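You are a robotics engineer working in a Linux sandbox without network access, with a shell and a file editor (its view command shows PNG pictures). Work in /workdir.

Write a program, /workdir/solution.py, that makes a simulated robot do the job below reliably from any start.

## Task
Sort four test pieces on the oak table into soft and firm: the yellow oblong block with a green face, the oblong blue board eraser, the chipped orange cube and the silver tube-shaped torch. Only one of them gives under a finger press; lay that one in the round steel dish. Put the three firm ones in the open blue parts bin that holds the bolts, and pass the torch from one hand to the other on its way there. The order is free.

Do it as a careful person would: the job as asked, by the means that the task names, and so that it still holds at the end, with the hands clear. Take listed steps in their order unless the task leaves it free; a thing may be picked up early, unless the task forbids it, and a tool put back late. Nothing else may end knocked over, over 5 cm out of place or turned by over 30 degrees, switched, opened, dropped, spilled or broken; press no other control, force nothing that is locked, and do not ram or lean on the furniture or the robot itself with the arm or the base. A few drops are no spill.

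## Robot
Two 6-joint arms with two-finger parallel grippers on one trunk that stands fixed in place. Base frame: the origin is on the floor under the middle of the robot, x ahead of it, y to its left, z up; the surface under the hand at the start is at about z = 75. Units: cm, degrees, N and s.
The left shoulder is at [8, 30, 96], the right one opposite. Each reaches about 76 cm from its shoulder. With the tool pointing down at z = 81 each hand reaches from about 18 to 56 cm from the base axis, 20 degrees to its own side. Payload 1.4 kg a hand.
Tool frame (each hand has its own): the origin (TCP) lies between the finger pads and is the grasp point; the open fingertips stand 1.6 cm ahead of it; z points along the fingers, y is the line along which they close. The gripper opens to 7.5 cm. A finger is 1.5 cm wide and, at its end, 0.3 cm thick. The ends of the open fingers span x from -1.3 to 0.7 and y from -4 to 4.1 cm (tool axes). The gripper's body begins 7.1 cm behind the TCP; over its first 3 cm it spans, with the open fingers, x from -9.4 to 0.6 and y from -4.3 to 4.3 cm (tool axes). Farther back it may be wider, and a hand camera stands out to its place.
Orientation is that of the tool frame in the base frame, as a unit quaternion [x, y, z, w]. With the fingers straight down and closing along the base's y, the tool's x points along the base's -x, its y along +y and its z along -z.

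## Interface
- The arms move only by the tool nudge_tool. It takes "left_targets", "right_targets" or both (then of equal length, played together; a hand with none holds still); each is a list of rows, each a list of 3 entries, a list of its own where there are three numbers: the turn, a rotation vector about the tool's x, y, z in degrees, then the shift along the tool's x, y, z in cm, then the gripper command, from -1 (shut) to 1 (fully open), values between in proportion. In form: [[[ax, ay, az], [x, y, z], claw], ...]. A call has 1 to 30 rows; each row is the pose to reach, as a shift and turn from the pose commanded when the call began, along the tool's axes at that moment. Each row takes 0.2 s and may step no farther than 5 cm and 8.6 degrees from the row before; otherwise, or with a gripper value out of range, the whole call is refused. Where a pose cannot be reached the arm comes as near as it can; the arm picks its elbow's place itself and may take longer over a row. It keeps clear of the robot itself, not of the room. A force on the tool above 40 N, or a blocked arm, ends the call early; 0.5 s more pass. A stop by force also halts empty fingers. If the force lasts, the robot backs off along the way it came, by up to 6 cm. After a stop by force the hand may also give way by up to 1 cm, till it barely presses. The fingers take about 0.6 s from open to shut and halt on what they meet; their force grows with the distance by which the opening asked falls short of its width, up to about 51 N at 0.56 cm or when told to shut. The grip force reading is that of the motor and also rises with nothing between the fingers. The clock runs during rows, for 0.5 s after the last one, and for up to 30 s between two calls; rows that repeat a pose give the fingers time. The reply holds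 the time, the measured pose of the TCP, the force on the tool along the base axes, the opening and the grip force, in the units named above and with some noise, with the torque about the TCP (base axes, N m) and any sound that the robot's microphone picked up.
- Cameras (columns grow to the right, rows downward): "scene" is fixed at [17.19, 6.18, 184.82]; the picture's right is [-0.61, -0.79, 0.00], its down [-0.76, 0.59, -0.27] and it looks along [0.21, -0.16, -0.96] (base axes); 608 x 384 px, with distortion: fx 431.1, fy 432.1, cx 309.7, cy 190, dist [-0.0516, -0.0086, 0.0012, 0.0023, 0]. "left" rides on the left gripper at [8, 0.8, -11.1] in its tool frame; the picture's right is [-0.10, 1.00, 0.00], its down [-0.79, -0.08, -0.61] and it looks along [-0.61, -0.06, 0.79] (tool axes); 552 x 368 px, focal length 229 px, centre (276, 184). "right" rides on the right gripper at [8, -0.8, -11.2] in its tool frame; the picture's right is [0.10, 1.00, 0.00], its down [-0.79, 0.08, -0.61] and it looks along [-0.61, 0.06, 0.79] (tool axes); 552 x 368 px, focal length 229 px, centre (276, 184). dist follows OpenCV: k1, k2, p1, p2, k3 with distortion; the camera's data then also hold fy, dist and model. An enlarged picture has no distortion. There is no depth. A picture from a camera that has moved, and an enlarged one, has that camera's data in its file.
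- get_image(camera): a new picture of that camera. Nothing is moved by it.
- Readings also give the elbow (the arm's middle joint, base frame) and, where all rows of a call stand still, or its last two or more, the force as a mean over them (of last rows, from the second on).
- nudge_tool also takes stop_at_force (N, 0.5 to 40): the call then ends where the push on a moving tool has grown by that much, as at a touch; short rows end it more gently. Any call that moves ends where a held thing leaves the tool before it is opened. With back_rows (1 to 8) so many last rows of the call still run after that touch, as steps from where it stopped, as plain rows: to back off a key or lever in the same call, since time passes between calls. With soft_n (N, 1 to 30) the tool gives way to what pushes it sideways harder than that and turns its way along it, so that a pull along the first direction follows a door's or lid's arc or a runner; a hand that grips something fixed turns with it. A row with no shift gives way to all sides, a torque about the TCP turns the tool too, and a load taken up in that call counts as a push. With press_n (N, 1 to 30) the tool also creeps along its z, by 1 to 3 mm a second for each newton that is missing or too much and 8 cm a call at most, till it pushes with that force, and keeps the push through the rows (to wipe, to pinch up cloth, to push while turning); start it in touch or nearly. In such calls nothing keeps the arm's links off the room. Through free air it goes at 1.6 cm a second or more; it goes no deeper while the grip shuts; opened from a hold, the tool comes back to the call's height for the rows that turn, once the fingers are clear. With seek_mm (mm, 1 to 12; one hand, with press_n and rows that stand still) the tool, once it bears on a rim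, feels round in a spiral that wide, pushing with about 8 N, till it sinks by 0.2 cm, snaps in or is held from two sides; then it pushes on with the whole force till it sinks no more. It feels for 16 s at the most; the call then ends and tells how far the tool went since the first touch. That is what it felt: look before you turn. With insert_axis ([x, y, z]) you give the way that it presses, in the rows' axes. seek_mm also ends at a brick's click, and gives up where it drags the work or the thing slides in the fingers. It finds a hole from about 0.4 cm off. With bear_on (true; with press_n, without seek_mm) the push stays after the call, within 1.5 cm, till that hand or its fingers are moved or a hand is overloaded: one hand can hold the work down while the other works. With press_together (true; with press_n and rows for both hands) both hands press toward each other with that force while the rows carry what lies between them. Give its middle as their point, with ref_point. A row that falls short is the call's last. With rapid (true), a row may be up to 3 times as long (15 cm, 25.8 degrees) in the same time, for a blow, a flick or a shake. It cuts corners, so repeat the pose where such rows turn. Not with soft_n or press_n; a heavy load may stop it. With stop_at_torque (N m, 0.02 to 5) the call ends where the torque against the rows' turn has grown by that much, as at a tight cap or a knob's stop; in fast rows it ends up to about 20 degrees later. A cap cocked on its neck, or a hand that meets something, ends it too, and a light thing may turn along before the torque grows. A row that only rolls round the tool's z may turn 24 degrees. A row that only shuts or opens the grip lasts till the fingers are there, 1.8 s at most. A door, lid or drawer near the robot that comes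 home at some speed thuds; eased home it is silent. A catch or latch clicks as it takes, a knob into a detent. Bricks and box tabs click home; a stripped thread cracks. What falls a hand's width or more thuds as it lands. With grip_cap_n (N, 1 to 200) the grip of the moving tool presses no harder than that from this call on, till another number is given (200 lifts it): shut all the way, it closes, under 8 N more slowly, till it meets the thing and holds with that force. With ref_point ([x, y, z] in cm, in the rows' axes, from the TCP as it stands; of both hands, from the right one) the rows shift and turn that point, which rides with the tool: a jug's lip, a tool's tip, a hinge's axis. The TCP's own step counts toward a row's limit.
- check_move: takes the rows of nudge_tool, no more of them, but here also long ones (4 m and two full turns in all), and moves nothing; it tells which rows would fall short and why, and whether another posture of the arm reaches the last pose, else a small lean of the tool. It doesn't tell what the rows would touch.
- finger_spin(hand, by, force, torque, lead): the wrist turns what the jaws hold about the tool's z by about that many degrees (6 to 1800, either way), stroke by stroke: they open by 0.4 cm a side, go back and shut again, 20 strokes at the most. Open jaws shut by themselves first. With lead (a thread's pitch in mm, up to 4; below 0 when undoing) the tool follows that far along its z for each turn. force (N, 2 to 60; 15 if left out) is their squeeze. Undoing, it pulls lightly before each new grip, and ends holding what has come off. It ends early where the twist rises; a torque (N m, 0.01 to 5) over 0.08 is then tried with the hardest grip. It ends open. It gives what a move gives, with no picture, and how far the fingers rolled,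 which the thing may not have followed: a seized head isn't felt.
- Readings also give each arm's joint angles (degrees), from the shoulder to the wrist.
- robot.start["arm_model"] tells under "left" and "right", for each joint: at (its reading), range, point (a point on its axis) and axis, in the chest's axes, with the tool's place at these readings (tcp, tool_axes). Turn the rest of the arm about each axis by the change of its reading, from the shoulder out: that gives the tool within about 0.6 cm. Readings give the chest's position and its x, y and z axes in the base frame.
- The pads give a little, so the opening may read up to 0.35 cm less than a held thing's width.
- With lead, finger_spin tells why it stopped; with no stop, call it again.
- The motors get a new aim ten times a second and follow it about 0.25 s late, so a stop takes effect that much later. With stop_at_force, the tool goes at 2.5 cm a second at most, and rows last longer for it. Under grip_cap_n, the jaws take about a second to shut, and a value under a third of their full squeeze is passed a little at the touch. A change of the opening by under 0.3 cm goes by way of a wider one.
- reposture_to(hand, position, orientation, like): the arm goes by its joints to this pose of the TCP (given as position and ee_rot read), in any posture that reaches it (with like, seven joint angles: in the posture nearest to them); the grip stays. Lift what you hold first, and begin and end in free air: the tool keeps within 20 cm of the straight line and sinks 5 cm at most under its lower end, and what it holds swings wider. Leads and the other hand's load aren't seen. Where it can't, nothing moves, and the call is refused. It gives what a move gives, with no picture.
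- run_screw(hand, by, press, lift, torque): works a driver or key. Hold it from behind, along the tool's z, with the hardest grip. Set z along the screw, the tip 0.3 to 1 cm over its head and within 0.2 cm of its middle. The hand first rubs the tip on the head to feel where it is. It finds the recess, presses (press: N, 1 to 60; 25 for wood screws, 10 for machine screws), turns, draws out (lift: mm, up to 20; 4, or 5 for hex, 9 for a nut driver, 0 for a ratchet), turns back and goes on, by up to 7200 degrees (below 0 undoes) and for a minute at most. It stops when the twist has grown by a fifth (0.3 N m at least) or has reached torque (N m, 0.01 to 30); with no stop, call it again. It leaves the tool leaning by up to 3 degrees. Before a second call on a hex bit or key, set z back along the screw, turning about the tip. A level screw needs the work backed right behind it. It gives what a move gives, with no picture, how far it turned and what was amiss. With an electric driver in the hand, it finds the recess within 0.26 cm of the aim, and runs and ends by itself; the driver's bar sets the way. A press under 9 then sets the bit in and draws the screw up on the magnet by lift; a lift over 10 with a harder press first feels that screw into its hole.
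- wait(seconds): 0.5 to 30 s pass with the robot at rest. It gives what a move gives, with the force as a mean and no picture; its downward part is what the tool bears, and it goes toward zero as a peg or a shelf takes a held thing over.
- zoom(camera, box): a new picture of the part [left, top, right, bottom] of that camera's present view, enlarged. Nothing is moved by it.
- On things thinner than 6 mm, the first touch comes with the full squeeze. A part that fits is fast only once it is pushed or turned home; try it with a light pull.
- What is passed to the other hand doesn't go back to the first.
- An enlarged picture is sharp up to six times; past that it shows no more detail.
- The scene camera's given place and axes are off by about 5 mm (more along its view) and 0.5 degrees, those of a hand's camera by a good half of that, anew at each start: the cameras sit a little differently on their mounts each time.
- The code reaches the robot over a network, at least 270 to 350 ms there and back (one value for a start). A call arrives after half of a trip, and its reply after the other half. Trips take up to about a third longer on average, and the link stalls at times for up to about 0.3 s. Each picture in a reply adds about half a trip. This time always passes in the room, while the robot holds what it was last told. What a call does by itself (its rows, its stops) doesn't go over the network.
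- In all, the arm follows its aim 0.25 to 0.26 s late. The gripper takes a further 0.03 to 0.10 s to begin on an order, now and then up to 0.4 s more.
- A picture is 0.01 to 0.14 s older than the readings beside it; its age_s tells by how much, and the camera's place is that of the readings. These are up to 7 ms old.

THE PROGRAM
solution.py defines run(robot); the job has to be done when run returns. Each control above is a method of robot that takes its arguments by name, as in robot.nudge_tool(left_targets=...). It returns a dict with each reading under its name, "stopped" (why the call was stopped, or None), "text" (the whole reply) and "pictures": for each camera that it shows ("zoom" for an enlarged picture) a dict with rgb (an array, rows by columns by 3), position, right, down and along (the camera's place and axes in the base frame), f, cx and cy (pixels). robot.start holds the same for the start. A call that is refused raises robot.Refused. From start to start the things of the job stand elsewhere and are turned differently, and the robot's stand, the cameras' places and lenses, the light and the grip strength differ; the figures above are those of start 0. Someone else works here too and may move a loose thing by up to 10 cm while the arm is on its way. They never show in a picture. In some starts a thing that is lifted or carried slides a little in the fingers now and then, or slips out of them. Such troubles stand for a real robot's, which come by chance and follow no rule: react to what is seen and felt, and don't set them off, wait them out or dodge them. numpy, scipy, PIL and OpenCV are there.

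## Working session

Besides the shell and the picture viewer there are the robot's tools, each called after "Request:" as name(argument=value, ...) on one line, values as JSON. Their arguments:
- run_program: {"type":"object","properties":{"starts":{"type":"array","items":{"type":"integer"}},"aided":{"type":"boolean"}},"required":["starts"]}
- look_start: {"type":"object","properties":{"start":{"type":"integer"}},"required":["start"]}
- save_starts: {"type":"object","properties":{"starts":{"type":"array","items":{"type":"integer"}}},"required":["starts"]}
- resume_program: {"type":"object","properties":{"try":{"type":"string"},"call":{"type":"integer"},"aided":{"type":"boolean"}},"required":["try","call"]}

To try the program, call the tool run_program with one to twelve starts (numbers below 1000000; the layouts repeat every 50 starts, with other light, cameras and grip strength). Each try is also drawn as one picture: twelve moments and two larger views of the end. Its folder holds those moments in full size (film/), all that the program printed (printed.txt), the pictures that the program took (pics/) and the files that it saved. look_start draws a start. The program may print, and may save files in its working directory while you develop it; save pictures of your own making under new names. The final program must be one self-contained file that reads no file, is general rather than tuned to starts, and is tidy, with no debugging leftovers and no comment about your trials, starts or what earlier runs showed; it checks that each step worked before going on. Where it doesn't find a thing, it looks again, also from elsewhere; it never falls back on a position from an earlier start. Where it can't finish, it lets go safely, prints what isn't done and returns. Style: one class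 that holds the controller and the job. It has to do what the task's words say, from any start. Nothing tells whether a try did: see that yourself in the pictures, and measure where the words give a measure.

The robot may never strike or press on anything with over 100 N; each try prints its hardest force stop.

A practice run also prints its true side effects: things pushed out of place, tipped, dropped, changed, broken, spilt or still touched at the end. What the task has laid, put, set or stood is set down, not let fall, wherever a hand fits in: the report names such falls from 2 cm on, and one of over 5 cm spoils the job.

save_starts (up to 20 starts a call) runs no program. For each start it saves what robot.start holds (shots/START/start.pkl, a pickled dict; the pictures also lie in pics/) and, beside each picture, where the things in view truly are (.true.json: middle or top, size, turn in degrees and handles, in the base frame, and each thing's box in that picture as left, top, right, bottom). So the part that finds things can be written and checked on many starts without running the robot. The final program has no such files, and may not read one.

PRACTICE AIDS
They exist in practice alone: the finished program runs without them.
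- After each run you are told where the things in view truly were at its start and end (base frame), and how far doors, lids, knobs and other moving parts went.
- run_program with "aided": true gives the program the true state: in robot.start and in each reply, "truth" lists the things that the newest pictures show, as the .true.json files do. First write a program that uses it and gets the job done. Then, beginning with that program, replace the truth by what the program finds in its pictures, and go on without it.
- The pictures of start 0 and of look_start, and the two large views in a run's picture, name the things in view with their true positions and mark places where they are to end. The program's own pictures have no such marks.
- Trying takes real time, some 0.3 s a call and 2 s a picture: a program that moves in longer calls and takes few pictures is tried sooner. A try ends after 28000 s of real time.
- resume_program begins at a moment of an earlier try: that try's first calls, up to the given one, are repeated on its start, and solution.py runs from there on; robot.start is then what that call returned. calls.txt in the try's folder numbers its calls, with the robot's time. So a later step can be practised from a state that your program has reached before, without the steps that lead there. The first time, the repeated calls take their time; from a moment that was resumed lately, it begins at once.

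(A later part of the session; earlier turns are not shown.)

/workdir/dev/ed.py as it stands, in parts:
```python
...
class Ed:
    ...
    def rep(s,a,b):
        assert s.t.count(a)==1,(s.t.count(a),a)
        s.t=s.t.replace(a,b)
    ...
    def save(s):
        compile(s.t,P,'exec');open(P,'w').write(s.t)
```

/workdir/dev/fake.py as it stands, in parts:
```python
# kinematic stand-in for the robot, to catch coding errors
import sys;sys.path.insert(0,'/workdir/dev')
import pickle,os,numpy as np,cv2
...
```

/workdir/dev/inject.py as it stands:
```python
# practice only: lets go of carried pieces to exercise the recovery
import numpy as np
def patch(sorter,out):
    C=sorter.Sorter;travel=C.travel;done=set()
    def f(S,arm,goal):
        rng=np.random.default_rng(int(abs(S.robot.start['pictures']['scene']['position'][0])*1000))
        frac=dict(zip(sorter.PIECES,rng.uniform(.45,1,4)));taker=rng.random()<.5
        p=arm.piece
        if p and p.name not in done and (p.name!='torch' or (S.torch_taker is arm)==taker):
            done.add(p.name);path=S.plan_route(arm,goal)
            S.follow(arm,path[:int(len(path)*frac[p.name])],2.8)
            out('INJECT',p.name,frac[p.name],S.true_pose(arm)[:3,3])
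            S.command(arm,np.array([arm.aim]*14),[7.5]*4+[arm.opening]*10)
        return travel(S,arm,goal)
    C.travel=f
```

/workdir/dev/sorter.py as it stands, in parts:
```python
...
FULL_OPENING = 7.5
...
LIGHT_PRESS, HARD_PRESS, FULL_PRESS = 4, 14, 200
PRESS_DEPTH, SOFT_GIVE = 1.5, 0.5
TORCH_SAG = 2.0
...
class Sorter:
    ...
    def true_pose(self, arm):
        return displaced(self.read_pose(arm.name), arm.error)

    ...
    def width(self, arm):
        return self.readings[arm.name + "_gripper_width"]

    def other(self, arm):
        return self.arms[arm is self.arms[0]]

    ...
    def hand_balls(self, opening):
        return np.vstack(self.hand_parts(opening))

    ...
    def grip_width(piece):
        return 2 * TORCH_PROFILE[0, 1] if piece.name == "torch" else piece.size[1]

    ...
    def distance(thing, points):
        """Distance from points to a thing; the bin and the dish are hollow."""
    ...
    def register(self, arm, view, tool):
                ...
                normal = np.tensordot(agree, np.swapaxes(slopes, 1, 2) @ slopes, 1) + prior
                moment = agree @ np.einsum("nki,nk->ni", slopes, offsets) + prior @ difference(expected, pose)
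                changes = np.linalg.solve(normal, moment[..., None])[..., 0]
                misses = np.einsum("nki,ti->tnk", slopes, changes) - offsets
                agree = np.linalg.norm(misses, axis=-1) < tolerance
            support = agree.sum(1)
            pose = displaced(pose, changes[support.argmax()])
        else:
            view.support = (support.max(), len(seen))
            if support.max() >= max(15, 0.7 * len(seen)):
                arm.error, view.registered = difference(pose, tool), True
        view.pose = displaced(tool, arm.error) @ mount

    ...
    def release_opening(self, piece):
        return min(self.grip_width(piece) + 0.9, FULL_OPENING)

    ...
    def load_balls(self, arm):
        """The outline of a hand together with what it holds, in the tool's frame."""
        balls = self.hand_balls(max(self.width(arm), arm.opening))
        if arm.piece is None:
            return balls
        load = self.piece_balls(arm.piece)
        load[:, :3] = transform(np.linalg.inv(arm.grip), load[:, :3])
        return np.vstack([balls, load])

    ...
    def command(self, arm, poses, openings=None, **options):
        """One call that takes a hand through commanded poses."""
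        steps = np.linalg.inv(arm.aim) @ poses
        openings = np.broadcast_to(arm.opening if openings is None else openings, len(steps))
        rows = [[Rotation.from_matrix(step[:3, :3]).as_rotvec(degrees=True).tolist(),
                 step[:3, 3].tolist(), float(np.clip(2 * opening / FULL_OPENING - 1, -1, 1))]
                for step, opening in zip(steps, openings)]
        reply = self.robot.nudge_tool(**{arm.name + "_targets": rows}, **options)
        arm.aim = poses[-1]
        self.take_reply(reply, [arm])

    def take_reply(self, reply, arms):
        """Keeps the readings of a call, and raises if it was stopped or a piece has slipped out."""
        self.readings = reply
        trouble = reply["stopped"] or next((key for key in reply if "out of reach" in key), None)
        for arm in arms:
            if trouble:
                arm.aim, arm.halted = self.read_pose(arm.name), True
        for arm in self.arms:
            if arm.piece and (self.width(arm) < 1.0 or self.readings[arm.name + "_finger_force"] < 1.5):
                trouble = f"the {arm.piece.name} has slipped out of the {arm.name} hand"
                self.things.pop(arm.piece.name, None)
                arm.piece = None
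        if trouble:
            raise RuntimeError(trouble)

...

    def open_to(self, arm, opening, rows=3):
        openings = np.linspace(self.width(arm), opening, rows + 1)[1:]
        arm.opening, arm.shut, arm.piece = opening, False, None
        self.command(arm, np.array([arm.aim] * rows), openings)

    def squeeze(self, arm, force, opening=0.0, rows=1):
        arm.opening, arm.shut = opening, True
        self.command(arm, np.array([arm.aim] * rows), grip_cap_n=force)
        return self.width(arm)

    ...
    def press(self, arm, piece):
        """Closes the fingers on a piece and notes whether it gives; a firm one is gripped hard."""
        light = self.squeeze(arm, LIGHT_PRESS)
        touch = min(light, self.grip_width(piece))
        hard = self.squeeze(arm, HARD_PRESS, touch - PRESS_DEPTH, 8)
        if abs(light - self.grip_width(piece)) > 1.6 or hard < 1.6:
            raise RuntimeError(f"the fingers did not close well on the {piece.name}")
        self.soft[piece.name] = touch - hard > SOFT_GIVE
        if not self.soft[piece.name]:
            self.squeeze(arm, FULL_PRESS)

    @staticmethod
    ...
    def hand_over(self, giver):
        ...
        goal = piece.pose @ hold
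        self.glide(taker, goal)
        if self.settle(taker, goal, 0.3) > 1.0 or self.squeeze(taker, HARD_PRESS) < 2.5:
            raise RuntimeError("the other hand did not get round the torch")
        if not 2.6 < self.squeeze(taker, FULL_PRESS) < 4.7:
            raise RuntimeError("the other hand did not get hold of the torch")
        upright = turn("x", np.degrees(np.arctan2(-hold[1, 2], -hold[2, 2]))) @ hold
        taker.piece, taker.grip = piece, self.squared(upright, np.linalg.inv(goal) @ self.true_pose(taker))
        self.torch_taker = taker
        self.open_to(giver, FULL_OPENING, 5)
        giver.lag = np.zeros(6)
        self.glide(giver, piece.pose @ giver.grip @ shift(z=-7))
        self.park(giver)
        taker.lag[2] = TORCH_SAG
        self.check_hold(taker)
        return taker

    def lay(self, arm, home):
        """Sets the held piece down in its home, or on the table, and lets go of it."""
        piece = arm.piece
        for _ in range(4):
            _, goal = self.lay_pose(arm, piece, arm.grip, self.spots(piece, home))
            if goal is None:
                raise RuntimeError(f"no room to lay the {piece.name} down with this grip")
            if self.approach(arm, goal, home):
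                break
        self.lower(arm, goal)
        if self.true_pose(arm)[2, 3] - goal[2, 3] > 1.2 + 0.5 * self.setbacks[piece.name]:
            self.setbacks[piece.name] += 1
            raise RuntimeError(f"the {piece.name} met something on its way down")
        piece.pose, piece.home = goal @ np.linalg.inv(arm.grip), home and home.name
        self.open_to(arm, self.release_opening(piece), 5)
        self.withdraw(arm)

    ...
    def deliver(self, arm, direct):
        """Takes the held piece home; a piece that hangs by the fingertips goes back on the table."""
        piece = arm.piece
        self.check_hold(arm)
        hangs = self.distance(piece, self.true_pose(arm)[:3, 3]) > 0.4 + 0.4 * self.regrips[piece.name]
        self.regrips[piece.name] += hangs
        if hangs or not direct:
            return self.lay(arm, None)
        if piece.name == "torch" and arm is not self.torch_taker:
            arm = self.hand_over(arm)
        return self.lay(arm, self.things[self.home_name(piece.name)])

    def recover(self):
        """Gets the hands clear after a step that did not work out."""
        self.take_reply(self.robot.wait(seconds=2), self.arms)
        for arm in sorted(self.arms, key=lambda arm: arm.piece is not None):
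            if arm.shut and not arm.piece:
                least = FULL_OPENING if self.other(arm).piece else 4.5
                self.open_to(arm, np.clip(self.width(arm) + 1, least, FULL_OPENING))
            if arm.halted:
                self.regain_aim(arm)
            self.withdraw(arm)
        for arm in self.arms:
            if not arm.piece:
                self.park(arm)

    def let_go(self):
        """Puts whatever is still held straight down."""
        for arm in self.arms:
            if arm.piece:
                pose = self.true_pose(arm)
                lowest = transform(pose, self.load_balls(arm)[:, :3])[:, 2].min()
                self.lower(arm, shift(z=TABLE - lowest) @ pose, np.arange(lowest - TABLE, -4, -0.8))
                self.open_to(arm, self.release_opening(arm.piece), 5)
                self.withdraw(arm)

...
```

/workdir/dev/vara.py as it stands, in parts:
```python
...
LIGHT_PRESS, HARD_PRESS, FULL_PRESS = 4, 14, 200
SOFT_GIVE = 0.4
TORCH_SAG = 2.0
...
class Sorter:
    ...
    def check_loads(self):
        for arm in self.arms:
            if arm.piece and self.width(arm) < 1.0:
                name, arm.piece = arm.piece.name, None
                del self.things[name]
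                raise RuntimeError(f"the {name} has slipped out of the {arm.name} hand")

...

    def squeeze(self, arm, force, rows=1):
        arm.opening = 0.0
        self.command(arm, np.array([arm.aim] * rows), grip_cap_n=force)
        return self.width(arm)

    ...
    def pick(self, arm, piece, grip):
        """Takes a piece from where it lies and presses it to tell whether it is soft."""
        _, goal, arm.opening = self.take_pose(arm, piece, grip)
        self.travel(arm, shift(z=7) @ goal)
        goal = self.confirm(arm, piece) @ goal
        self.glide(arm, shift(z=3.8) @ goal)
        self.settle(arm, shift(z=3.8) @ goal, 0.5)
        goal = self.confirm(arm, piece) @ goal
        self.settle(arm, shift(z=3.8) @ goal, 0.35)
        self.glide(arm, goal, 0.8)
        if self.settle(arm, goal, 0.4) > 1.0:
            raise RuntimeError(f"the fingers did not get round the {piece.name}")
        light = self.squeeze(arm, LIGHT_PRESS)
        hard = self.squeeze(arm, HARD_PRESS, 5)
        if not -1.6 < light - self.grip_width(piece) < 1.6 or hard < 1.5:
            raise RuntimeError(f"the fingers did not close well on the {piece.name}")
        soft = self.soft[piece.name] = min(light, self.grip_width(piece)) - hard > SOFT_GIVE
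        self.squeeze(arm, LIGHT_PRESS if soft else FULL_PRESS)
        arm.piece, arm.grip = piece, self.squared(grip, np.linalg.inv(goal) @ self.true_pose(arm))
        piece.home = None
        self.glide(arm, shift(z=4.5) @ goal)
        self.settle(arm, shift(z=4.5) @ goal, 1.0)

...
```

```bash
cd /workdir/dev; cp sorter.py sorter_v6.py; cat ed.py; cat fake.py; cat > /tmp/e1.py <<'EOF'
import sys; sys.path.insert(0,'/workdir/dev')
from ed import Ed
e=Ed()
e.rep("PRESS_DEPTH, SOFT_GIVE = 1.5, 0.5","SOFT_GIVE = 0.4")
e.rep("""            if arm.piece and (self.width(arm) < 1.0 or self.readings[arm.name + "_finger_force"] < 1.5):""",
"""            if arm.piece and self.width(arm) < 1.0:""")
e.rep("""    def squeeze(self, arm, force, opening=0.0, rows=1):
        arm.opening, arm.shut = opening, True
""","""    def squeeze(self, arm, force, rows=1):
        arm.shut = True
""")
e.rep("""        touch = min(light, self.grip_width(piece))
        hard = self.squeeze(arm, HARD_PRESS, touch - PRESS_DEPTH, 8)
        if abs(light - self.grip_width(piece)) > 1.6 or hard < 1.6:
            raise RuntimeError(f"the fingers did not close well on the {piece.name}")
        self.soft[piece.name] = touch - hard > SOFT_GIVE
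        if not self.soft[piece.name]:
            self.squeeze(arm, FULL_PRESS)
""","""        hard = self.squeeze(arm, HARD_PRESS, 5)
        if abs(light - self.grip_width(piece)) > 1.6 or hard < 1.5:
            raise RuntimeError(f"the fingers did not close well on the {piece.name}")
        self.soft[piece.name] = min(light, self.grip_width(piece)) - hard > SOFT_GIVE
        self.squeeze(arm, LIGHT_PRESS if self.soft[piece.name] else FULL_PRESS)
""")
e.rep("""        openings = np.broadcast_to(arm.opening if openings is None else openings, len(steps))
""","""        if openings is None:
            openings = np.full(len(steps), 0.0 if arm.shut else arm.opening)
""")
e.rep("""        balls = self.hand_balls(max(self.width(arm), arm.opening))
""","""        balls = self.hand_balls(max(self.width(arm), 0.0 if arm.shut else arm.opening))
""")
e.rep("""    def open_to(self, arm, opening, rows=3):
        openings = np.linspace(self.width(arm), opening, rows + 1)[1:]
        arm.opening, arm.shut, arm.piece = opening, False, None
        self.command(arm, np.array([arm.aim] * rows), openings)
""","""    def release(self, arm, rows=5):
        arm.shut, arm.piece = False, None
        self.command(arm, np.array([arm.aim] * rows), np.linspace(self.width(arm), arm.opening, rows + 1)[1:])
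""")
e.rep("""        self.torch_taker = taker
        self.open_to(giver, FULL_OPENING, 5)
""","""        self.torch_taker, giver.opening = taker, FULL_OPENING
        self.release(giver)
""")
e.rep("""        piece = arm.piece
        for _ in range(4):
            _, goal""","""        piece, arm.opening = arm.piece, self.release_opening(arm.piece)
        for _ in range(4):
            _, goal""")
e.rep("""        self.open_to(arm, self.release_opening(piece), 5)
""","""        self.release(arm)
""")
e.rep("""                least = FULL_OPENING if self.other(arm).piece else 4.5
                self.open_to(arm, np.clip(self.width(arm) + 1, least, FULL_OPENING))
""","""                self.release(arm)
""")
e.rep("""                self.open_to(arm, self.release_opening(arm.piece), 5)
""","""                self.release(arm)
""")
e.rep("""        hangs = self.distance(piece, self.true_pose(arm)[:3, 3]) > 0.4 + 0.4 * self.regrips[piece.name]
""","""        gap = self.distance(piece, self.true_pose(arm)[:3, 3])
        hangs = not self.soft[piece.name] and gap > 0.4 + 0.4 * self.regrips[piece.name]
""")
e.save()
EOF
python /tmp/e1.py; grep -n "open_to\|\.opening" sorter.py
```

```text
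import re
P='/workdir/dev/sorter.py'
class Ed:
    def __init__(s):s.t=open(P).read()
    def rep(s,a,b):
        assert s.t.count(a)==1,(s.t.count(a),a)
        s.t=s.t.replace(a,b)
    def span(s,name):
        m=re.search(r'(    @staticmethod\n)?    def %s\(.*?\n(?=\n    (def|@|# ---)|\n\ndef )'%name,s.t,re.S);assert m,name
        return m.span()
    def fn(s,name,new):
        a,b=s.span(name);new=new.strip('\n')
        s.t=s.t[:a]+new+'\n'+s.t[b:] if new else s.t[:a]+s.t[b+1:]
    def after(s,name,new):
        a,b=s.span(name);s.t=s.t[:b]+'\n'+new.strip('\n')+'\n'+s.t[b:]
    def save(s):
        compile(s.t,P,'exec');open(P,'w').write(s.t)
# kinematic stand-in for the robot, to catch coding errors
import sys;sys.path.insert(0,'/workdir/dev')
import pickle,os,numpy as np,cv2
from scipy.spatial.transform import Rotation as Rot
class Fake:
    Refused=ValueError
    def __init__(s,n):
        s.start=pickle.load(open(f'/workdir/shots/{n}/start.pkl','rb'));s.o={k:v for k,v in s.start.items() if k not in('pictures','arm_model')};s.w=iter([6,4.5,3,3,3,3,3,3,3,3,5,5,5]+[3]*100)
    def nudge_tool(s,**k):
        for h in('left','right'):
            if h+'_targets' in k:
                rows=k[h+'_targets'];assert len(rows)<=30
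                a=[[0,0,0],[0,0,0]]
                for r in rows:
                    assert np.linalg.norm(np.subtract(r[1],a[1]))<=5 and (Rot.from_rotvec(r[0],degrees=True)*Rot.from_rotvec(a[0],degrees=True).inv()).magnitude()<0.15;a=r
                R=Rot.from_quat(s.o[h+'_ee_rot']);s.o[h+'_position']=s.o[h+'_position']+R.apply(a[1]);s.o[h+'_ee_rot']=(R*Rot.from_rotvec(a[0],degrees=True)).as_quat()
                if 'grip_cap_n' in k:s.o[h+'_gripper_width']=next(s.w);s.o[h+'_finger_force']=9
                elif a[2]>-1:s.o[h+'_gripper_width']=(a[2]+1)*3.75
                s.o['time_s']+=len(rows)*.2+.9
        return dict(s.o)
    def wait(s,seconds):return dict(s.o)
    def reposture_to(s,hand,position,orientation,like):
        s.o[hand+'_position']=np.array(position);s.o[hand+'_ee_rot']=np.array(orientation);return dict(s.o)
    def zoom(s,camera,box):return dict(stopped=None,pictures={'zoom':s.start['pictures']['scene']})
    def get_image(s,camera):
        c=dict(s.start['pictures'][camera]);R=Rot.from_quat(s.o[camera+'_ee_rot'])*Rot.from_quat(s.start[camera+'_ee_rot']).inv()
        c['position']=s.o[camera+'_position']+R.apply(c['position']-s.start[camera+'_position'])
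        for k in('right','down','along'):c[k]=R.apply(c[k])
        return dict(stopped=None,pictures={camera:c})
def patch(sorter,out):
    C=sorter.Sorter;cf,ch,lay,lf,hm=C.confirm,C.check_hold,C.lay,C.look_for,C.check_home
    def confirm(S,a,p):
        try:cf(S,a,sorter.at_pose(p,p.pose))
        except RuntimeError:pass
        return np.eye(4)
    def hold(S,a):
        g=a.grip;r=ch(S,a);a.grip=g;a.piece.pose=S.true_pose(a)@np.linalg.inv(g);return 0,r[1]
    def home(S,a,h,v):
        P=h.pose;hm(S,a,h,v);a.error*=0;S.relocate(h,P);return np.eye(4)
    def lay2(S,a,h):
        p=a.piece;g=S.lay_pose(a,p,a.grip,S.spots(p,h))[1];lay(S,a,h);p.pose=g@np.linalg.inv(a.grip);p.home=h.name;S.things[p.name]=p
    def look(S,n,v):
        k=S.things.get(n);lf(S,n,v)
        if k:S.things[n]=k
    C.confirm,C.check_hold,C.lay,C.look_for,C.check_home=confirm,hold,lay2,look,home
if __name__=='__main__':
    import wrap;os.makedirs('/tmp/f',exist_ok=True);os.chdir('/tmp/f');wrap.main(Fake(sys.argv[1]),patch)
956:        balls = self.hand_balls(max(self.width(arm), 0.0 if arm.shut else arm.opening))
993:            openings = np.full(len(steps), 0.0 if arm.shut else arm.opening)
1103:        self.command(arm, np.array([arm.aim] * rows), np.linspace(self.width(arm), arm.opening, rows + 1)[1:])
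1126:        _, goal, arm.opening = self.take_pose(arm, piece, grip)
1191:        taker.opening = FULL_OPENING
1205:        self.torch_taker, giver.opening = taker, FULL_OPENING
1216:        piece, arm.opening = arm.piece, self.release_opening(arm.piece)
```

```bash
cd /workdir/dev; sed -i 's/iter(\[6,4.5,3,3,3,3,3,3,3,3,5,5,5\]/iter([6,4.5,4.5,3,3,3,3,3,3,3,3,5,5,5]/' fake.py; grep -n "open_to\|squeeze" wrap.py inject.py; time python fake.py 53 | tail -5; cat /workdir/solution.py; cat devsol.py; cat wrap.py
```

```text
wrap.py:52:            elif n in('squeeze','open_to'):out(n,a[0].name[0],a[1],S.width(a[0]),S.readings[a[0].name+'_finger_force'],S.true_pose(a[0])[:3,3],*tr(state.get('name')))
wrap.py:65:    for n in('pick','lay','hand_over','sort_piece','survey','settle','glide','travel','squeeze','open_to','hand_view','fit','plan_carry','plan_relay','recover','lower'):
All four pieces are sorted.
import sys
sys.path.insert(0,'/workdir/dev')
def run(robot):
    import wrap
    wrap.main(robot)
import sys
sys.path.insert(0,'/workdir/dev')
def run(robot):
    import wrap
    wrap.main(robot)
import sys,copy,pickle,time,traceback,importlib,functools
sys.path.insert(0,'/workdir/dev')
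import numpy as np
def main(robot,patch=None):
    import sorter;importlib.reload(sorter)
    from sorter import Rotation,difference
    np.set_printoptions(precision=2,suppress=True,linewidth=200)
    F=open('log.txt','w');calls=[];marks=[];depth=[0];state={'t':0,'truth':{}}
    def out(*a):print(f"{len(calls):3d} {state['t']:6.1f} "+'  '*depth[0],*a,file=F,flush=True)
    def say(*a):out('PRINT',*a);print(*a)
    sorter.print=say
    class Spy:
        start=robot.start;Refused=robot.Refused
        def __getattr__(s,n):
            def f(**k):
                o=getattr(robot,n)(**k);calls.append((n,k,o));state['t']=o.get('time_s',state['t'])
                for t in o.get('truth') or []:
                    if 'centre' in t and 'practice' not in t['name']:state['truth'][t['name'].split()[-1]]=t
                S=state.get('S')
                if S and n=='nudge_tool':
                    for a in S.arms:
                        t=[t for t in o.get('truth') or [] if a.piece and 'centre' in t and 'practice' not in t['name'] and t['name'].endswith(a.piece.name)]
                        if t:
                            P=sorter.displaced(sorter.frame(Rotation.from_quat(o[a.name+'_ee_rot']).as_matrix(),o[a.name+'_position']),a.error)
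                            q=(np.array(t[0]['centre'])+state.get('off',0)-P[:3,3])@P[:3,:3]
                            if state.get(a.name) is None or np.linalg.norm(q-state[a.name])>0.7:out('INHAND',a.name[0],q,np.linalg.inv(a.grip)[:3,3],o[a.name+'_gripper_width']);state[a.name]=q
                        elif not a.piece:state[a.name]=None
                if o['stopped']:out('STOPPED',o['stopped'])
                extra=[(a,b) for a,b in o.items() if not(a.startswith(('left_','right_','chest')) or 'joints allow' in a or a in('stopped','text','time_s','truth','pictures','taken','stops so far'))]
                if extra and n=='nudge_tool' and not o['stopped']:out('EXTRA',extra)
                return o
            return f
    def tr(n):
        t=state['truth'].get(n);return (t['centre'],t.get('yaw'),t.get('tilt')) if t else ''
    C=sorter.Sorter
    def short(a):
        if isinstance(a,np.ndarray) and a.shape==(4,4):return str(a[:3,3])
        return getattr(a,'name',None) or (str(a) if isinstance(a,(int,float,str)) else '.')
    def wrapm(n):
        g=getattr(C,n)
        def f(S,*a,**k):
            state['S']=S
            big=n in('pick','lay','hand_over','survey','recover')
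            if big:out(n,*map(short,a));depth[0]+=1
            c0=len(calls)
            try:r=g(S,*a,**k)
            finally:depth[0]-=big
            if n=='sort_piece':pass
            elif n in('settle','glide','travel','lower'):
                if not(n=='glide' and sys._getframe(1).f_code.co_name in('settle',)):
                    out(n,a[0].name[0],a[1][:3,3],'miss',difference(S.true_pose(a[0]),a[1]).round(1),'lag',a[0].lag[:3].round(1),'n',len(calls)-c0,'Fz',S.readings[a[0].name+'_ft_force'][2],*(tr(a[0].piece.name) if a[0].piece else ''))
            elif n in('squeeze','open_to'):out(n,a[0].name[0],a[1],S.width(a[0]),S.readings[a[0].name+'_finger_force'],S.true_pose(a[0])[:3,3],*tr(state.get('name')))
            elif n=='hand_view':
                out('look',a[0].name[0],a[0].error,np.array(getattr(r,'support',0)),[len(x) for x in a[0].tips.values()])
                marks.append(dict(call=len(calls),arm=a[0].name,pose=r.pose,tool=S.true_pose(a[0]),valid=np.packbits(r.valid),piece=copy.deepcopy(a[0].piece),grip=a[0].grip,things=copy.deepcopy(S.things),caller=sys._getframe(1).f_code.co_name,name=state.get('name')))
            elif n=='survey':
                if 'off' not in state and state['truth']:state['off']=np.mean([t.pose[:3,3]-tr(t.name)[0] for t in S.things.values() if tr(t.name)],0)*(1,1,0)
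                for t in S.things.values():out('  ',t.name,t.pose[:3,3],round(np.degrees(np.arctan2(t.pose[1,0],t.pose[0,0]))),t.size[1],round(S.likeness(t,S.scene),2),t.home or '',*tr(t.name))
            elif n=='fit' and sys._getframe(2).f_code.co_name not in('find','look_for'):
                d=np.linalg.inv(a[0].pose)@r.pose
                out('fit',a[0].name,difference(d,np.eye(4)),[round(float(S.likeness(r,v)),2) for v in a[1]])
            elif n in('plan_carry','plan_relay'):out(n,a[0].name,round(r.cost,1),*((r.arm.name,r.grip[:3,3],r.grip[:3,2]) if np.isfinite(r.cost) else ''));state['name']=a[0].name
            return r
        setattr(C,n,f)
    for n in('pick','lay','hand_over','sort_piece','survey','settle','glide','travel','squeeze','open_to','hand_view','fit','plan_carry','plan_relay','recover','lower'):
        if hasattr(C,n):wrapm(n)
    t0=time.time()
    try:
        if patch:patch(sorter,out)
        sorter.run(Spy())
    except Exception:out(traceback.format_exc());print('CRASH',traceback.format_exc()[-300:])
    S=state.get('S');T=state['truth']
    out('real',round(time.time()-t0))
    pickle.dump((robot.start,calls,marks),open('log.pkl','wb'))
real	0m54.208s
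user	0m53.005s
sys	0m3.529s
```

```bash
cd /workdir/dev; sed -i "s/elif n in('squeeze','open_to'):out(n,a\[0\].name\[0\],a\[1\],/elif n in('squeeze','release'):out(n,a[0].name[0],a[1:],/; s/'squeeze','open_to','hand_view'/'squeeze','release','hand_view'/; s/np.array(getattr(r,'support',0))/r.registered/" wrap.py
python - <<'EOF'
import sys; sys.path.insert(0,'/workdir/dev')
from ed import Ed
e=Ed()
e.rep("""            view.support = (support.max(), len(seen))
""","")
e.save()
import re
t=open('sorter.py').read()
for n in set(re.findall(r'def (\w+)\(',t))|set(re.findall(r'\b([A-Z][A-Z_]{3,})\b',t)):
    if len(re.findall(r'\b'+n+r'\b',t))<2:print('unused',n)
for i,l in enumerate(t.split('\n')):
    if len(l)>110:print(i+1,len(l),l)
EOF
python -m pyflakes sorter.py 2>&1 | head; python -m pycodestyle --version; python -m black --version
```

```text
unused __init__
unused MORPH_ELLIPSE
unused CHAIN_APPROX_NONE
unused INTER_LINEAR
unused WARP_INVERSE_MAP
unused RETR_EXTERNAL
532 111         down, right = np.gradient(sum(blurred(own, sigma) * sigma for sigma in scale * np.array([0.15, 0.45])))
545 111                 total += np.vdot(normal, inward[y, x]) + np.vdot(normal**2 / (abs(normal) + 1e-6), edges[y, x])
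573 115         return self.fit(thing, views, lambda x, y, yaw: displaced(thing.pose, np.array([x, y, 0, 0, 0, 10 * yaw])),
599 112             layer *= self.paint(layer.shape, [((transform(home.pose, part)[:, :2] - MAP_ORIGIN) / cell)[:, ::-1]
713 113             if thing and (home or not any(self.overhang(other, thing.pose[None, :3, 3]) < 0 for other in homes)):
758 117             self.travel(arm, shift(*arm.base) @ turn("z", swing * arm.side) @ shift(reach, 0, 3) @ pointing_down(45))
1020 111             hand=arm.name, position=pose[:3, 3].tolist(), like=list(self.readings[arm.name + "_joint angles"]),
1161 117         piece.pose = self.fit(piece, views, lambda x, z, pitch: tool @ shift(x, 0, z) @ turn("y", 10 * pitch) @ held,
1268 113         names = [name for name in self.unsorted() if name in self.things and self.home_name(name) in self.things]
python3.13: No module named pyflakes
python3.13: No module named pycodestyle
python3.13: No module named black
```

Request:
run_program(starts=[61,57,50,52,59,60], aided=true)

```text
start 61: the program ran to its end; ended at 453 s after 230 calls; force stops 0; side effects: none; picture: runs/016_start61/film.png
truly, at the start (base frame, cm): sponge middle [32.5, -30.5, 76.6]; parts dish top [39.3, -15.6, 76.4], turned -158.0 degrees; torch middle [35.0, 31.5, 77.2], turned -66.0 degrees; blue parts bin top [50.0, 3.0, 75.2], turned -90.0 degrees; board eraser middle [25.1, 10.4, 76.5], turned 28.0 degrees; chipped orange cube middle [22.0, -0.9, 76.5], turned 68.0 degrees; steel parts dish middle [39.3, -15.6, 77.1], turned -158.0 degrees; turntable power switch middle [30.2, -50.0, 82.3], turned to 0.0 degrees (shut 0.0, open 60.0); turntable mode switch middle [30.2, -55.5, 82.3], turned to 0.0 degrees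 (shut 0.0, open 60.0); turntable disc middle [44.5, -61.0, 82.2], turned to 0.0 degrees (shut 0.0, open 360.0); turntable speed switch middle [30.2, -61.0, 82.3], turned to 0.0 degrees (shut 0.0, open 60.0); bolt middle [45.4, 3.0, 76.2], turned -90.0 degrees; blue parts bin middle [50.0, 3.0, 79.5], turned -90.0 degrees; bolt middle [48.6, 3.0, 76.2], turned -90.0 degrees; bolt middle [51.8, 3.0, 76.2], turned -90.0 degrees; bolt middle [55.0, 3.0, 76.2], turned -90.0 degrees
truly, at the end (base frame, cm): sponge middle [39.3, -15.8, 78.0]; parts dish top [39.3, -15.6, 76.4], turned -158.0 degrees; torch middle [50.7, 7.4, 76.9], turned 0.0 degrees; blue parts bin top [50.1, 3.2, 75.2], turned -90.0 degrees; board eraser middle [51.3, 1.4, 77.9], turned 179.0 degrees; chipped orange cube middle [43.1, 2.4, 76.8], turned 178.0 degrees; turntable mode switch middle [30.2, -55.5, 82.3], turned to 0.0 degrees (shut 0.0, open 60.0); turntable power switch middle [30.2, -50.0, 82.3], turned to 0.0 degrees (shut 0.0, open 60.0); turntable speed switch middle [30.2, -61.0, 82.3], turned to 0.0 degrees (shut 0.0, open 60.0); turntable start button middle [30.2, -72.0, 81.7], slid to -0.0 (shut 0.0, open 0.3); turntable disc middle [44.5, -61.0, 82.2], turned to 0.0 degrees (shut 0.0, open 360.0); blue practice cube middle [49.3, 53.5, 76.8], turned -90.0 degrees; green practice cube middle [49.3, 49.7, 76.8], turned -88.0 degrees; red practice cube middle [49.3, 57.3, 76.8], turned -92.0 degrees; cube tray middle [51.2, 53.5, 75.8], turned -90.0 degrees; hex key middle [49.5, 39.0, 75.2], turned -86.0 degrees
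truly, parts that move: turntable power switch turns from 0 (shut) to 60 (open) degrees: 0 at the start, 0 to 0 on the way, 0 at the end; turntable mode switch turns from 0 (shut) to 60 (open) degrees: 0 at the start, 0 to 0 on the way, 0 at the end; turntable disc turns from 0 (shut) to 360 (open) degrees: 0 at the start, 0 to 0 on the way, 0 at the end; turntable speed switch turns from 0 (shut) to 60 (open) degrees: 0 at the start, 0 to 0 on the way, 0 at the end; turntable start button slides from 0 (shut) to 3 (open) mm: -0 at the start, -0 to -0 on the way, -0 at the end
Trying again: the cube is not where it was.
All four pieces are sorted.

start 57: the program ran to its end; ended at 365 s after 189 calls; force stops 0; side effects: none; picture: runs/016_start57/film.png
truly, at the start (base frame, cm): sponge middle [38.3, -19.5, 76.6]; parts dish top [61.0, -33.8, 76.4], turned -158.0 degrees; torch middle [43.8, 22.3, 77.2], turned -100.0 degrees; blue parts bin top [55.0, -2.0, 75.2], turned -90.0 degrees; board eraser middle [28.2, 0.5, 76.5], turned -83.0 degrees; chipped orange cube middle [35.4, -4.3, 76.5], turned 178.0 degrees; turntable power switch middle [35.2, -55.0, 82.3], turned to 0.0 degrees (shut 0.0, open 60.0); turntable mode switch middle [35.2, -60.5, 82.3], turned to 0.0 degrees (shut 0.0, open 60.0); turntable speed switch middle [35.2, -66.0, 82.3], turned to 0.0 degrees (shut 0.0, open 60.0); turntable reset button middle [35.2, -71.5, 81.7], slid to -0.0 (shut 0.0, open 0.3); turntable start button middle [35.2, -77.0, 81.7], slid to -0.0 (shut 0.0, open 0.3); turntable disc middle [49.5, -66.0, 82.2], turned to 0.0 degrees (shut 0.0, open 360.0); bolt middle [50.4, -2.0, 76.2], turned -90.0 degrees; bolt middle [53.6, -2.0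, 76.2], turned -90.0 degrees; blue parts bin middle [55.0, -2.0, 79.5], turned -90.0 degrees; bolt middle [56.8, -2.0, 76.2], turned -90.0 degrees
truly, at the end (base frame, cm): sponge middle [61.1, -33.8, 78.0]; parts dish top [61.0, -33.8, 76.4], turned -158.0 degrees; torch middle [55.6, 3.4, 76.9], turned -5.0 degrees; blue parts bin top [55.2, -1.5, 75.2], turned -90.0 degrees; board eraser middle [57.7, -2.3, 78.2], turned -2.0 degrees; chipped orange cube middle [49.5, -2.2, 76.8], turned 179.0 degrees; turntable power switch middle [35.2, -55.0, 82.3], turned to 0.0 degrees (shut 0.0, open 60.0); turntable mode switch middle [35.2, -60.5, 82.3], turned to 0.0 degrees (shut 0.0, open 60.0); turntable speed switch middle [35.2, -66.0, 82.3], turned to 0.0 degrees (shut 0.0, open 60.0); turntable reset button middle [35.2, -71.5, 81.7], slid to -0.0 (shut 0.0, open 0.3); turntable start button middle [35.2, -77.0, 81.7], slid to -0.0 (shut 0.0, open 0.3); turntable disc middle [49.5, -66.0, 82.2], turned to 0.0 degrees (shut 0.0, open 360.0); red practice cube middle [54.3, 52.3, 76.8], turned -92.0 degrees; blue practice cube middle [54.3, 48.5, 76.8], turned -90.0 degrees; green practice cube middle [54.3, 44.7, 76.8], turned -88.0 degrees
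truly, parts that move: turntable power switch turns from 0 (shut) to 60 (open) degrees: 0 at the start, 0 to 0 on the way, 0 at the end; turntable mode switch turns from 0 (shut) to 60 (open) degrees: 0 at the start, 0 to 0 on the way, 0 at the end; turntable speed switch turns from 0 (shut) to 60 (open) degrees: 0 at the start, 0 to 0 on the way, 0 at the end; turntable reset button slides from 0 (shut) to 3 (open) mm: -0 at the start, -0 to -0 on the way, -0 at the end; turntable start button slides from 0 (shut) to 3 (open) mm: -0 at the start, -0 to -0 on the way, -0 at the end; turntable disc turns from 0 (shut) to 360 (open) degrees: 0 at the start, 0 to 0 on the way, 0 at the end; laptop lid turns from 0 (shut) to 113 (open) degrees: 113.1 at the start, 113.1 to 113.1 on the way, 113.1 at the end
All four pieces are sorted.

start 50: the program ran to its end; ended at 378 s after 196 calls; force stops 0; side effects: none; picture: runs/016_start50/film.png
truly, at the start (base frame, cm): sponge middle [30.0, -25.4, 76.6]; parts dish top [56.2, -29.0, 76.4], turned 110.0 degrees; torch middle [48.1, 24.4, 77.2], turned 147.0 degrees; blue parts bin top [55.0, 3.0, 75.2], turned -90.0 degrees; board eraser middle [32.8, -1.0, 76.5], turned -142.0 degrees; chipped orange cube middle [26.5, -10.5, 76.5], turned -11.0 degrees; hex key middle [54.5, 39.0, 75.2], turned -86.0 degrees; bolt middle [50.4, 3.0, 76.2], turned -90.0 degrees; steel parts dish middle [56.2, -29.0, 77.1], turned 110.0 degrees; green practice cube middle [54.3, 49.7, 76.8], turned -88.0 degrees; turntable power switch middle [35.2, -50.0, 82.3], turned to 0.0 degrees (shut 0.0, open 60.0); bolt middle [53.6, 3.0, 76.2], turned -90.0 degrees; blue parts bin middle [55.0, 3.0, 79.5], turned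 -90.0 degrees; blue practice cube middle [54.3, 53.5, 76.8], turned -90.0 degrees; bolt middle [56.8, 3.0, 76.2], turned -90.0 degrees; cube tray middle [56.2, 53.5, 75.8], turned -90.0 degrees
truly, at the end (base frame, cm): sponge middle [56.3, -29.0, 78.0]; parts dish top [56.2, -29.0, 76.4], turned 110.0 degrees; torch middle [55.1, 8.1, 76.9], turned -3.0 degrees; blue parts bin top [55.1, 3.3, 75.2], turned -90.0 degrees; board eraser middle [56.8, 2.4, 78.0], turned 179.0 degrees; chipped orange cube middle [48.8, 2.0, 76.8], turned 91.0 degrees; turntable mode switch middle [35.2, -55.5, 82.3], turned to 0.0 degrees (shut 0.0, open 60.0); turntable power switch middle [35.2, -50.0, 82.3], turned to 0.0 degrees (shut 0.0, open 60.0); turntable speed switch middle [35.2, -61.0, 82.3], turned to 0.0 degrees (shut 0.0, open 60.0); turntable reset button middle [35.2, -66.5, 81.7], slid to -0.0 (shut 0.0, open 0.3); turntable start button middle [35.2, -72.0, 81.7], slid to -0.0 (shut 0.0, open 0.3); turntable disc middle [49.5, -61.0, 82.2], turned to 0.0 degrees (shut 0.0, open 360.0); blue practice cube middle [54.3, 53.5, 76.8], turned -90.0 degrees; red practice cube middle [54.3, 57.3, 76.8], turned -92.0 degrees; green practice cube middle [54.3, 49.7, 76.8], turned -88.0 degrees; cube tray middle [56.2, 53.5, 75.8], turned -90.0 degrees
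truly, parts that move: turntable power switch turns from 0 (shut) to 60 (open) degrees: 0 at the start, 0 to 0 on the way, 0 at the end; turntable mode switch turns from 0 (shut) to 60 (open) degrees: 0 at the start, 0 to 0 on the way, 0 at the end; turntable speed switch turns from 0 (shut) to 60 (open) degrees: 0 at the start, 0 to 0 on the way, 0 at the end; turntable reset button slides from 0 (shut) to 3 (open) mm: -0 at the start, -0 to -0 on the way, -0 at the end; turntable start button slides from 0 (shut) to 3 (open) mm: -0 at the start, -0 to -0 on the way, -0 at the end; turntable disc turns from 0 (shut) to 360 (open) degrees: 0 at the start, 0 to 0 on the way, 0 at the end
All four pieces are sorted.

start 52: the program ran to its end; ended at 395 s after 203 calls; force stops 0; side effects: none; picture: runs/016_start52/film.png
truly, at the start (base frame, cm): sponge middle [34.5, -13.1, 76.6]; parts dish top [72.4, -12.8, 76.4], turned 116.0 degrees; torch middle [37.7, 27.6, 77.2], turned 36.0 degrees; blue parts bin top [60.0, 8.0, 75.2], turned -90.0 degrees; board eraser middle [44.2, 2.8, 76.5], turned -86.0 degrees; chipped orange cube middle [37.4, 2.7, 76.5], turned 46.0 degrees; turntable power switch middle [40.2, -45.0, 82.3], turned to 0.0 degrees (shut 0.0, open 60.0); turntable mode switch middle [40.2, -50.5, 82.3], turned to 0.0 degrees (shut 0.0, open 60.0); turntable disc middle [54.5, -56.0, 82.2], turned to 0.0 degrees (shut 0.0, open 360.0); turntable reset button middle [40.2, -61.5, 81.7], slid to -0.0 (shut 0.0, open 0.3); turntable start button middle [40.2, -67.0, 81.7], slid to -0.0 (shut 0.0, open 0.3); bolt middle [55.4, 8.0, 76.2], turned -90.0 degrees; steel parts dish middle [72.4, -12.8, 77.1], turned 116.0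 degrees; bolt middle [58.6, 8.0, 76.2], turned -90.0 degrees; blue parts bin middle [60.0, 8.0, 79.5], turned -90.0 degrees; bolt middle [61.8, 8.0, 76.2], turned -90.0 degrees
truly, at the end (base frame, cm): sponge middle [73.3, -12.5, 78.0]; parts dish top [72.4, -12.8, 76.4], turned 116.0 degrees; torch middle [60.9, 13.1, 76.9], turned -6.0 degrees; blue parts bin top [60.1, 8.3, 75.2], turned -91.0 degrees; board eraser middle [62.4, 8.0, 78.3], turned -7.0 degrees; chipped orange cube middle [53.5, 7.3, 76.8], turned 180.0 degrees; turntable mode switch middle [40.2, -50.5, 82.3], turned to 0.0 degrees (shut 0.0, open 60.0); turntable speed switch middle [40.2, -56.0, 82.3], turned to 0.0 degrees (shut 0.0, open 60.0); turntable power switch middle [40.2, -45.0, 82.3], turned to 0.0 degrees (shut 0.0, open 60.0); turntable reset button middle [40.2, -61.5, 81.7], slid to -0.0 (shut 0.0, open 0.3); turntable start button middle [40.2, -67.0, 81.7], slid to -0.0 (shut 0.0, open 0.3); turntable disc middle [54.5, -56.0, 82.2], turned to 0.0 degrees (shut 0.0, open 360.0)
truly, parts that move: turntable power switch turns from 0 (shut) to 60 (open) degrees: 0 at the start, 0 to 0 on the way, 0 at the end; turntable mode switch turns from 0 (shut) to 60 (open) degrees: 0 at the start, 0 to 0 on the way, 0 at the end; turntable disc turns from 0 (shut) to 360 (open) degrees: 0 at the start, 0 to 0 on the way, 0 at the end; turntable reset button slides from 0 (shut) to 3 (open) mm: -0 at the start, -0 to -0 on the way, -0 at the end; turntable start button slides from 0 (shut) to 3 (open) mm: -0 at the start, -0 to -0 on the way, -0 at the end; top pedestal drawer slides from 0 (shut) to 455 (open) mm: 0 at the start, 0 to 0 on the way, 0 at the end; turntable speed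 switch turns from 0 (shut) to 60 (open) degrees: 0 at the start, 0 to 0 on the way, 0 at the end; laptop power key slides from 0 (shut) to 1 (open) mm: -0 at the start, -0 to -0 on the way, -0 at the end
All four pieces are sorted.

start 59: the program ran to its end; ended at 423 s after 222 calls; force stops 0; side effects: none; picture: runs/016_start59/film.png
truly, at the start (base frame, cm): sponge middle [41.1, -29.2, 76.6]; parts dish top [56.3, -17.4, 76.4], turned 70.0 degrees; torch middle [38.9, 23.9, 77.2], turned 81.0 degrees; blue parts bin top [55.0, 3.0, 75.2], turned -90.0 degrees; board eraser middle [30.9, 1.5, 76.5], turned -107.0 degrees; chipped orange cube middle [41.0, -8.1, 76.5], turned 8.0 degrees; hex key middle [54.5, 39.0, 75.2], turned -86.0 degrees; steel parts dish middle [56.3, -17.4, 77.1], turned 70.0 degrees; bolt middle [50.4, 3.0, 76.2], turned -90.0 degrees; green practice cube middle [54.3, 49.7, 76.8], turned -88.0 degrees; bolt middle [53.6, 3.0, 76.2], turned -90.0 degrees; blue parts bin middle [55.0, 3.0, 79.5], turned -90.0 degrees; turntable power switch middle [35.2, -50.0, 82.3], turned to 0.0 degrees (shut 0.0, open 60.0); blue practice cube middle [54.3, 53.5, 76.8], turned -90.0 degrees; bolt middle [56.8, 3.0, 76.2], turned -90.0 degrees; cube tray middle [56.2, 53.5, 75.8], turned -90.0 degrees
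truly, at the end (base frame, cm): sponge middle [56.9, -17.2, 78.0]; parts dish top [56.3, -17.4, 76.4], turned 70.0 degrees; torch middle [55.4, 8.1, 76.9], turned -5.0 degrees; blue parts bin top [55.0, 3.3, 75.2], turned -91.0 degrees; board eraser middle [57.1, 1.9, 78.1], turned -2.0 degrees; chipped orange cube middle [48.0, 2.2, 76.8], turned 89.0 degrees; turntable mode switch middle [35.2, -55.5, 82.3], turned to 0.0 degrees (shut 0.0, open 60.0); turntable speed switch middle [35.2, -61.0, 82.3], turned to 0.0 degrees (shut 0.0, open 60.0); turntable power switch middle [35.2, -50.0, 82.3], turned to 0.0 degrees (shut 0.0, open 60.0); turntable reset button middle [35.2, -66.5, 81.7], slid to -0.0 (shut 0.0, open 0.3); turntable start button middle [35.2, -72.0, 81.7], slid to -0.0 (shut 0.0, open 0.3); turntable disc middle [49.5, -61.0, 82.2], turned to 0.0 degrees (shut 0.0, open 360.0); green practice cube middle [54.3, 49.7, 76.8], turned -88.0 degrees; blue practice cube middle [54.3, 53.5, 76.8], turned -90.0 degrees; red practice cube middle [54.3, 57.3, 76.8], turned -92.0 degrees; hex key middle [54.5, 39.0, 75.2], turned -86.0 degrees
truly, parts that move: turntable power switch turns from 0 (shut) to 60 (open) degrees: 0 at the start, 0 to 0 on the way, 0 at the end; turntable mode switch turns from 0 (shut) to 60 (open) degrees: 0 at the start, 0 to 0 on the way, 0 at the end; turntable speed switch turns from 0 (shut) to 60 (open) degrees: 0 at the start, 0 to 0 on the way, 0 at the end; turntable reset button slides from 0 (shut) to 3 (open) mm: -0 at the start, -0 to -0 on the way, -0 at the end; turntable start button slides from 0 (shut) to 3 (open) mm: -0 at the start, -0 to -0 on the way, -0 at the end; turntable disc turns from 0 (shut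) to 360 (open) degrees: 0 at the start, 0 to 0 on the way, 0 at the end; laptop enter key slides from 0 (shut) to 1 (open) mm: -0 at the start, -0 to -0 on the way, -0 at the end
Trying again: the torch is not where it was.
All four pieces are sorted.

start 60: the program ran to its end; ended at 458 s after 235 calls; force stops 0; side effects: none; picture: runs/016_start60/film.png
truly, at the start (base frame, cm): sponge middle [39.8, -22.4, 76.6]; parts dish top [60.5, -17.1, 76.4], turned 36.0 degrees; torch middle [42.8, 32.8, 77.2], turned 136.0 degrees; blue parts bin top [55.0, 8.0, 75.2], turned -90.0 degrees; board eraser middle [32.9, 17.6, 76.5], turned -101.0 degrees; chipped orange cube middle [26.8, -3.5, 76.5], turned 90.0 degrees; turntable power switch middle [35.2, -45.0, 82.3], turned to 0.0 degrees (shut 0.0, open 60.0); turntable mode switch middle [35.2, -50.5, 82.3], turned to 0.0 degrees (shut 0.0, open 60.0); turntable speed switch middle [35.2, -56.0, 82.3], turned to 0.0 degrees (shut 0.0, open 60.0); steel parts dish middle [60.5, -17.1, 77.1], turned 36.0 degrees; turntable disc middle [49.5, -56.0, 82.2], turned to 0.0 degrees (shut 0.0, open 360.0); turntable reset button middle [35.2, -61.5, 81.7], slid to -0.0 (shut 0.0, open 0.3); bolt middle [50.4, 8.0, 76.2], turned -90.0 degrees; bolt middle [53.6, 8.0, 76.2], turned -90.0 degrees; blue parts bin middle [55.0, 8.0, 79.5], turned -90.0 degrees; bolt middle [56.8, 8.0, 76.2], turned -90.0 degrees
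truly, at the end (base frame, cm): sponge middle [61.1, -16.9, 78.0]; parts dish top [60.5, -17.1, 76.4], turned 36.0 degrees; torch middle [55.4, 13.3, 77.1], turned -174.0 degrees; blue parts bin top [55.0, 8.2, 75.2], turned -90.0 degrees; board eraser middle [56.0, 7.0, 77.9], turned -1.0 degrees; chipped orange cube middle [48.2, 6.9, 76.8], turned -178.0 degrees; turntable speed switch middle [35.2, -56.0, 82.3], turned to 0.0 degrees (shut 0.0, open 60.0); turntable mode switch middle [35.2, -50.5, 82.3], turned to 0.0 degrees (shut 0.0, open 60.0); turntable reset button middle [35.2, -61.5, 81.7], slid to -0.0 (shut 0.0, open 0.3); turntable power switch middle [35.2, -45.0, 82.3], turned to 0.0 degrees (shut 0.0, open 60.0); turntable start button middle [35.2, -67.0, 81.7], slid to -0.0 (shut 0.0, open 0.3); turntable disc middle [49.5, -56.0, 82.2], turned to 0.0 degrees (shut 0.0, open 360.0); green practice cube middle [54.3, 54.7, 76.8], turned -88.0 degrees; blue practice cube middle [54.3, 58.5, 76.8], turned -90.0 degrees; hex key middle [54.5, 44.0, 75.2], turned -86.0 degrees; red practice cube middle [54.3, 62.3, 76.8], turned -92.0 degrees
truly, parts that move: turntable power switch turns from 0 (shut) to 60 (open) degrees: 0 at the start, 0 to 0 on the way, 0 at the end; turntable mode switch turns from 0 (shut) to 60 (open) degrees: 0 at the start, 0 to 0 on the way, 0 at the end; turntable speed switch turns from 0 (shut) to 60 (open) degrees: 0 at the start, 0 to 0 on the way, 0 at the end; turntable disc turns from 0 (shut) to 360 (open) degrees: 0 at the start, 0 to 0 on the way, 0 at the end; turntable reset button slides from 0 (shut) to 3 (open) mm: -0 at the start, -0 to -0 on the way, -0 at the end; turntable start button slides from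 0 (shut) to 3 (open) mm: -0 at the start, -0 to -0 on the way, -0 at the end; laptop lid turns from 0 (shut) to 113 (open) degrees: 113.1 at the start, 113.1 to 113.1 on the way, 113.1 at the end; laptop enter key slides from 0 (shut) to 1 (open) mm: -0 at the start, -0 to -0 on the way, -0 at the end
Trying again: the torch has slipped out of the left hand.
Trying again: the torch has slipped out of the left hand.
All four pieces are sorted.
```

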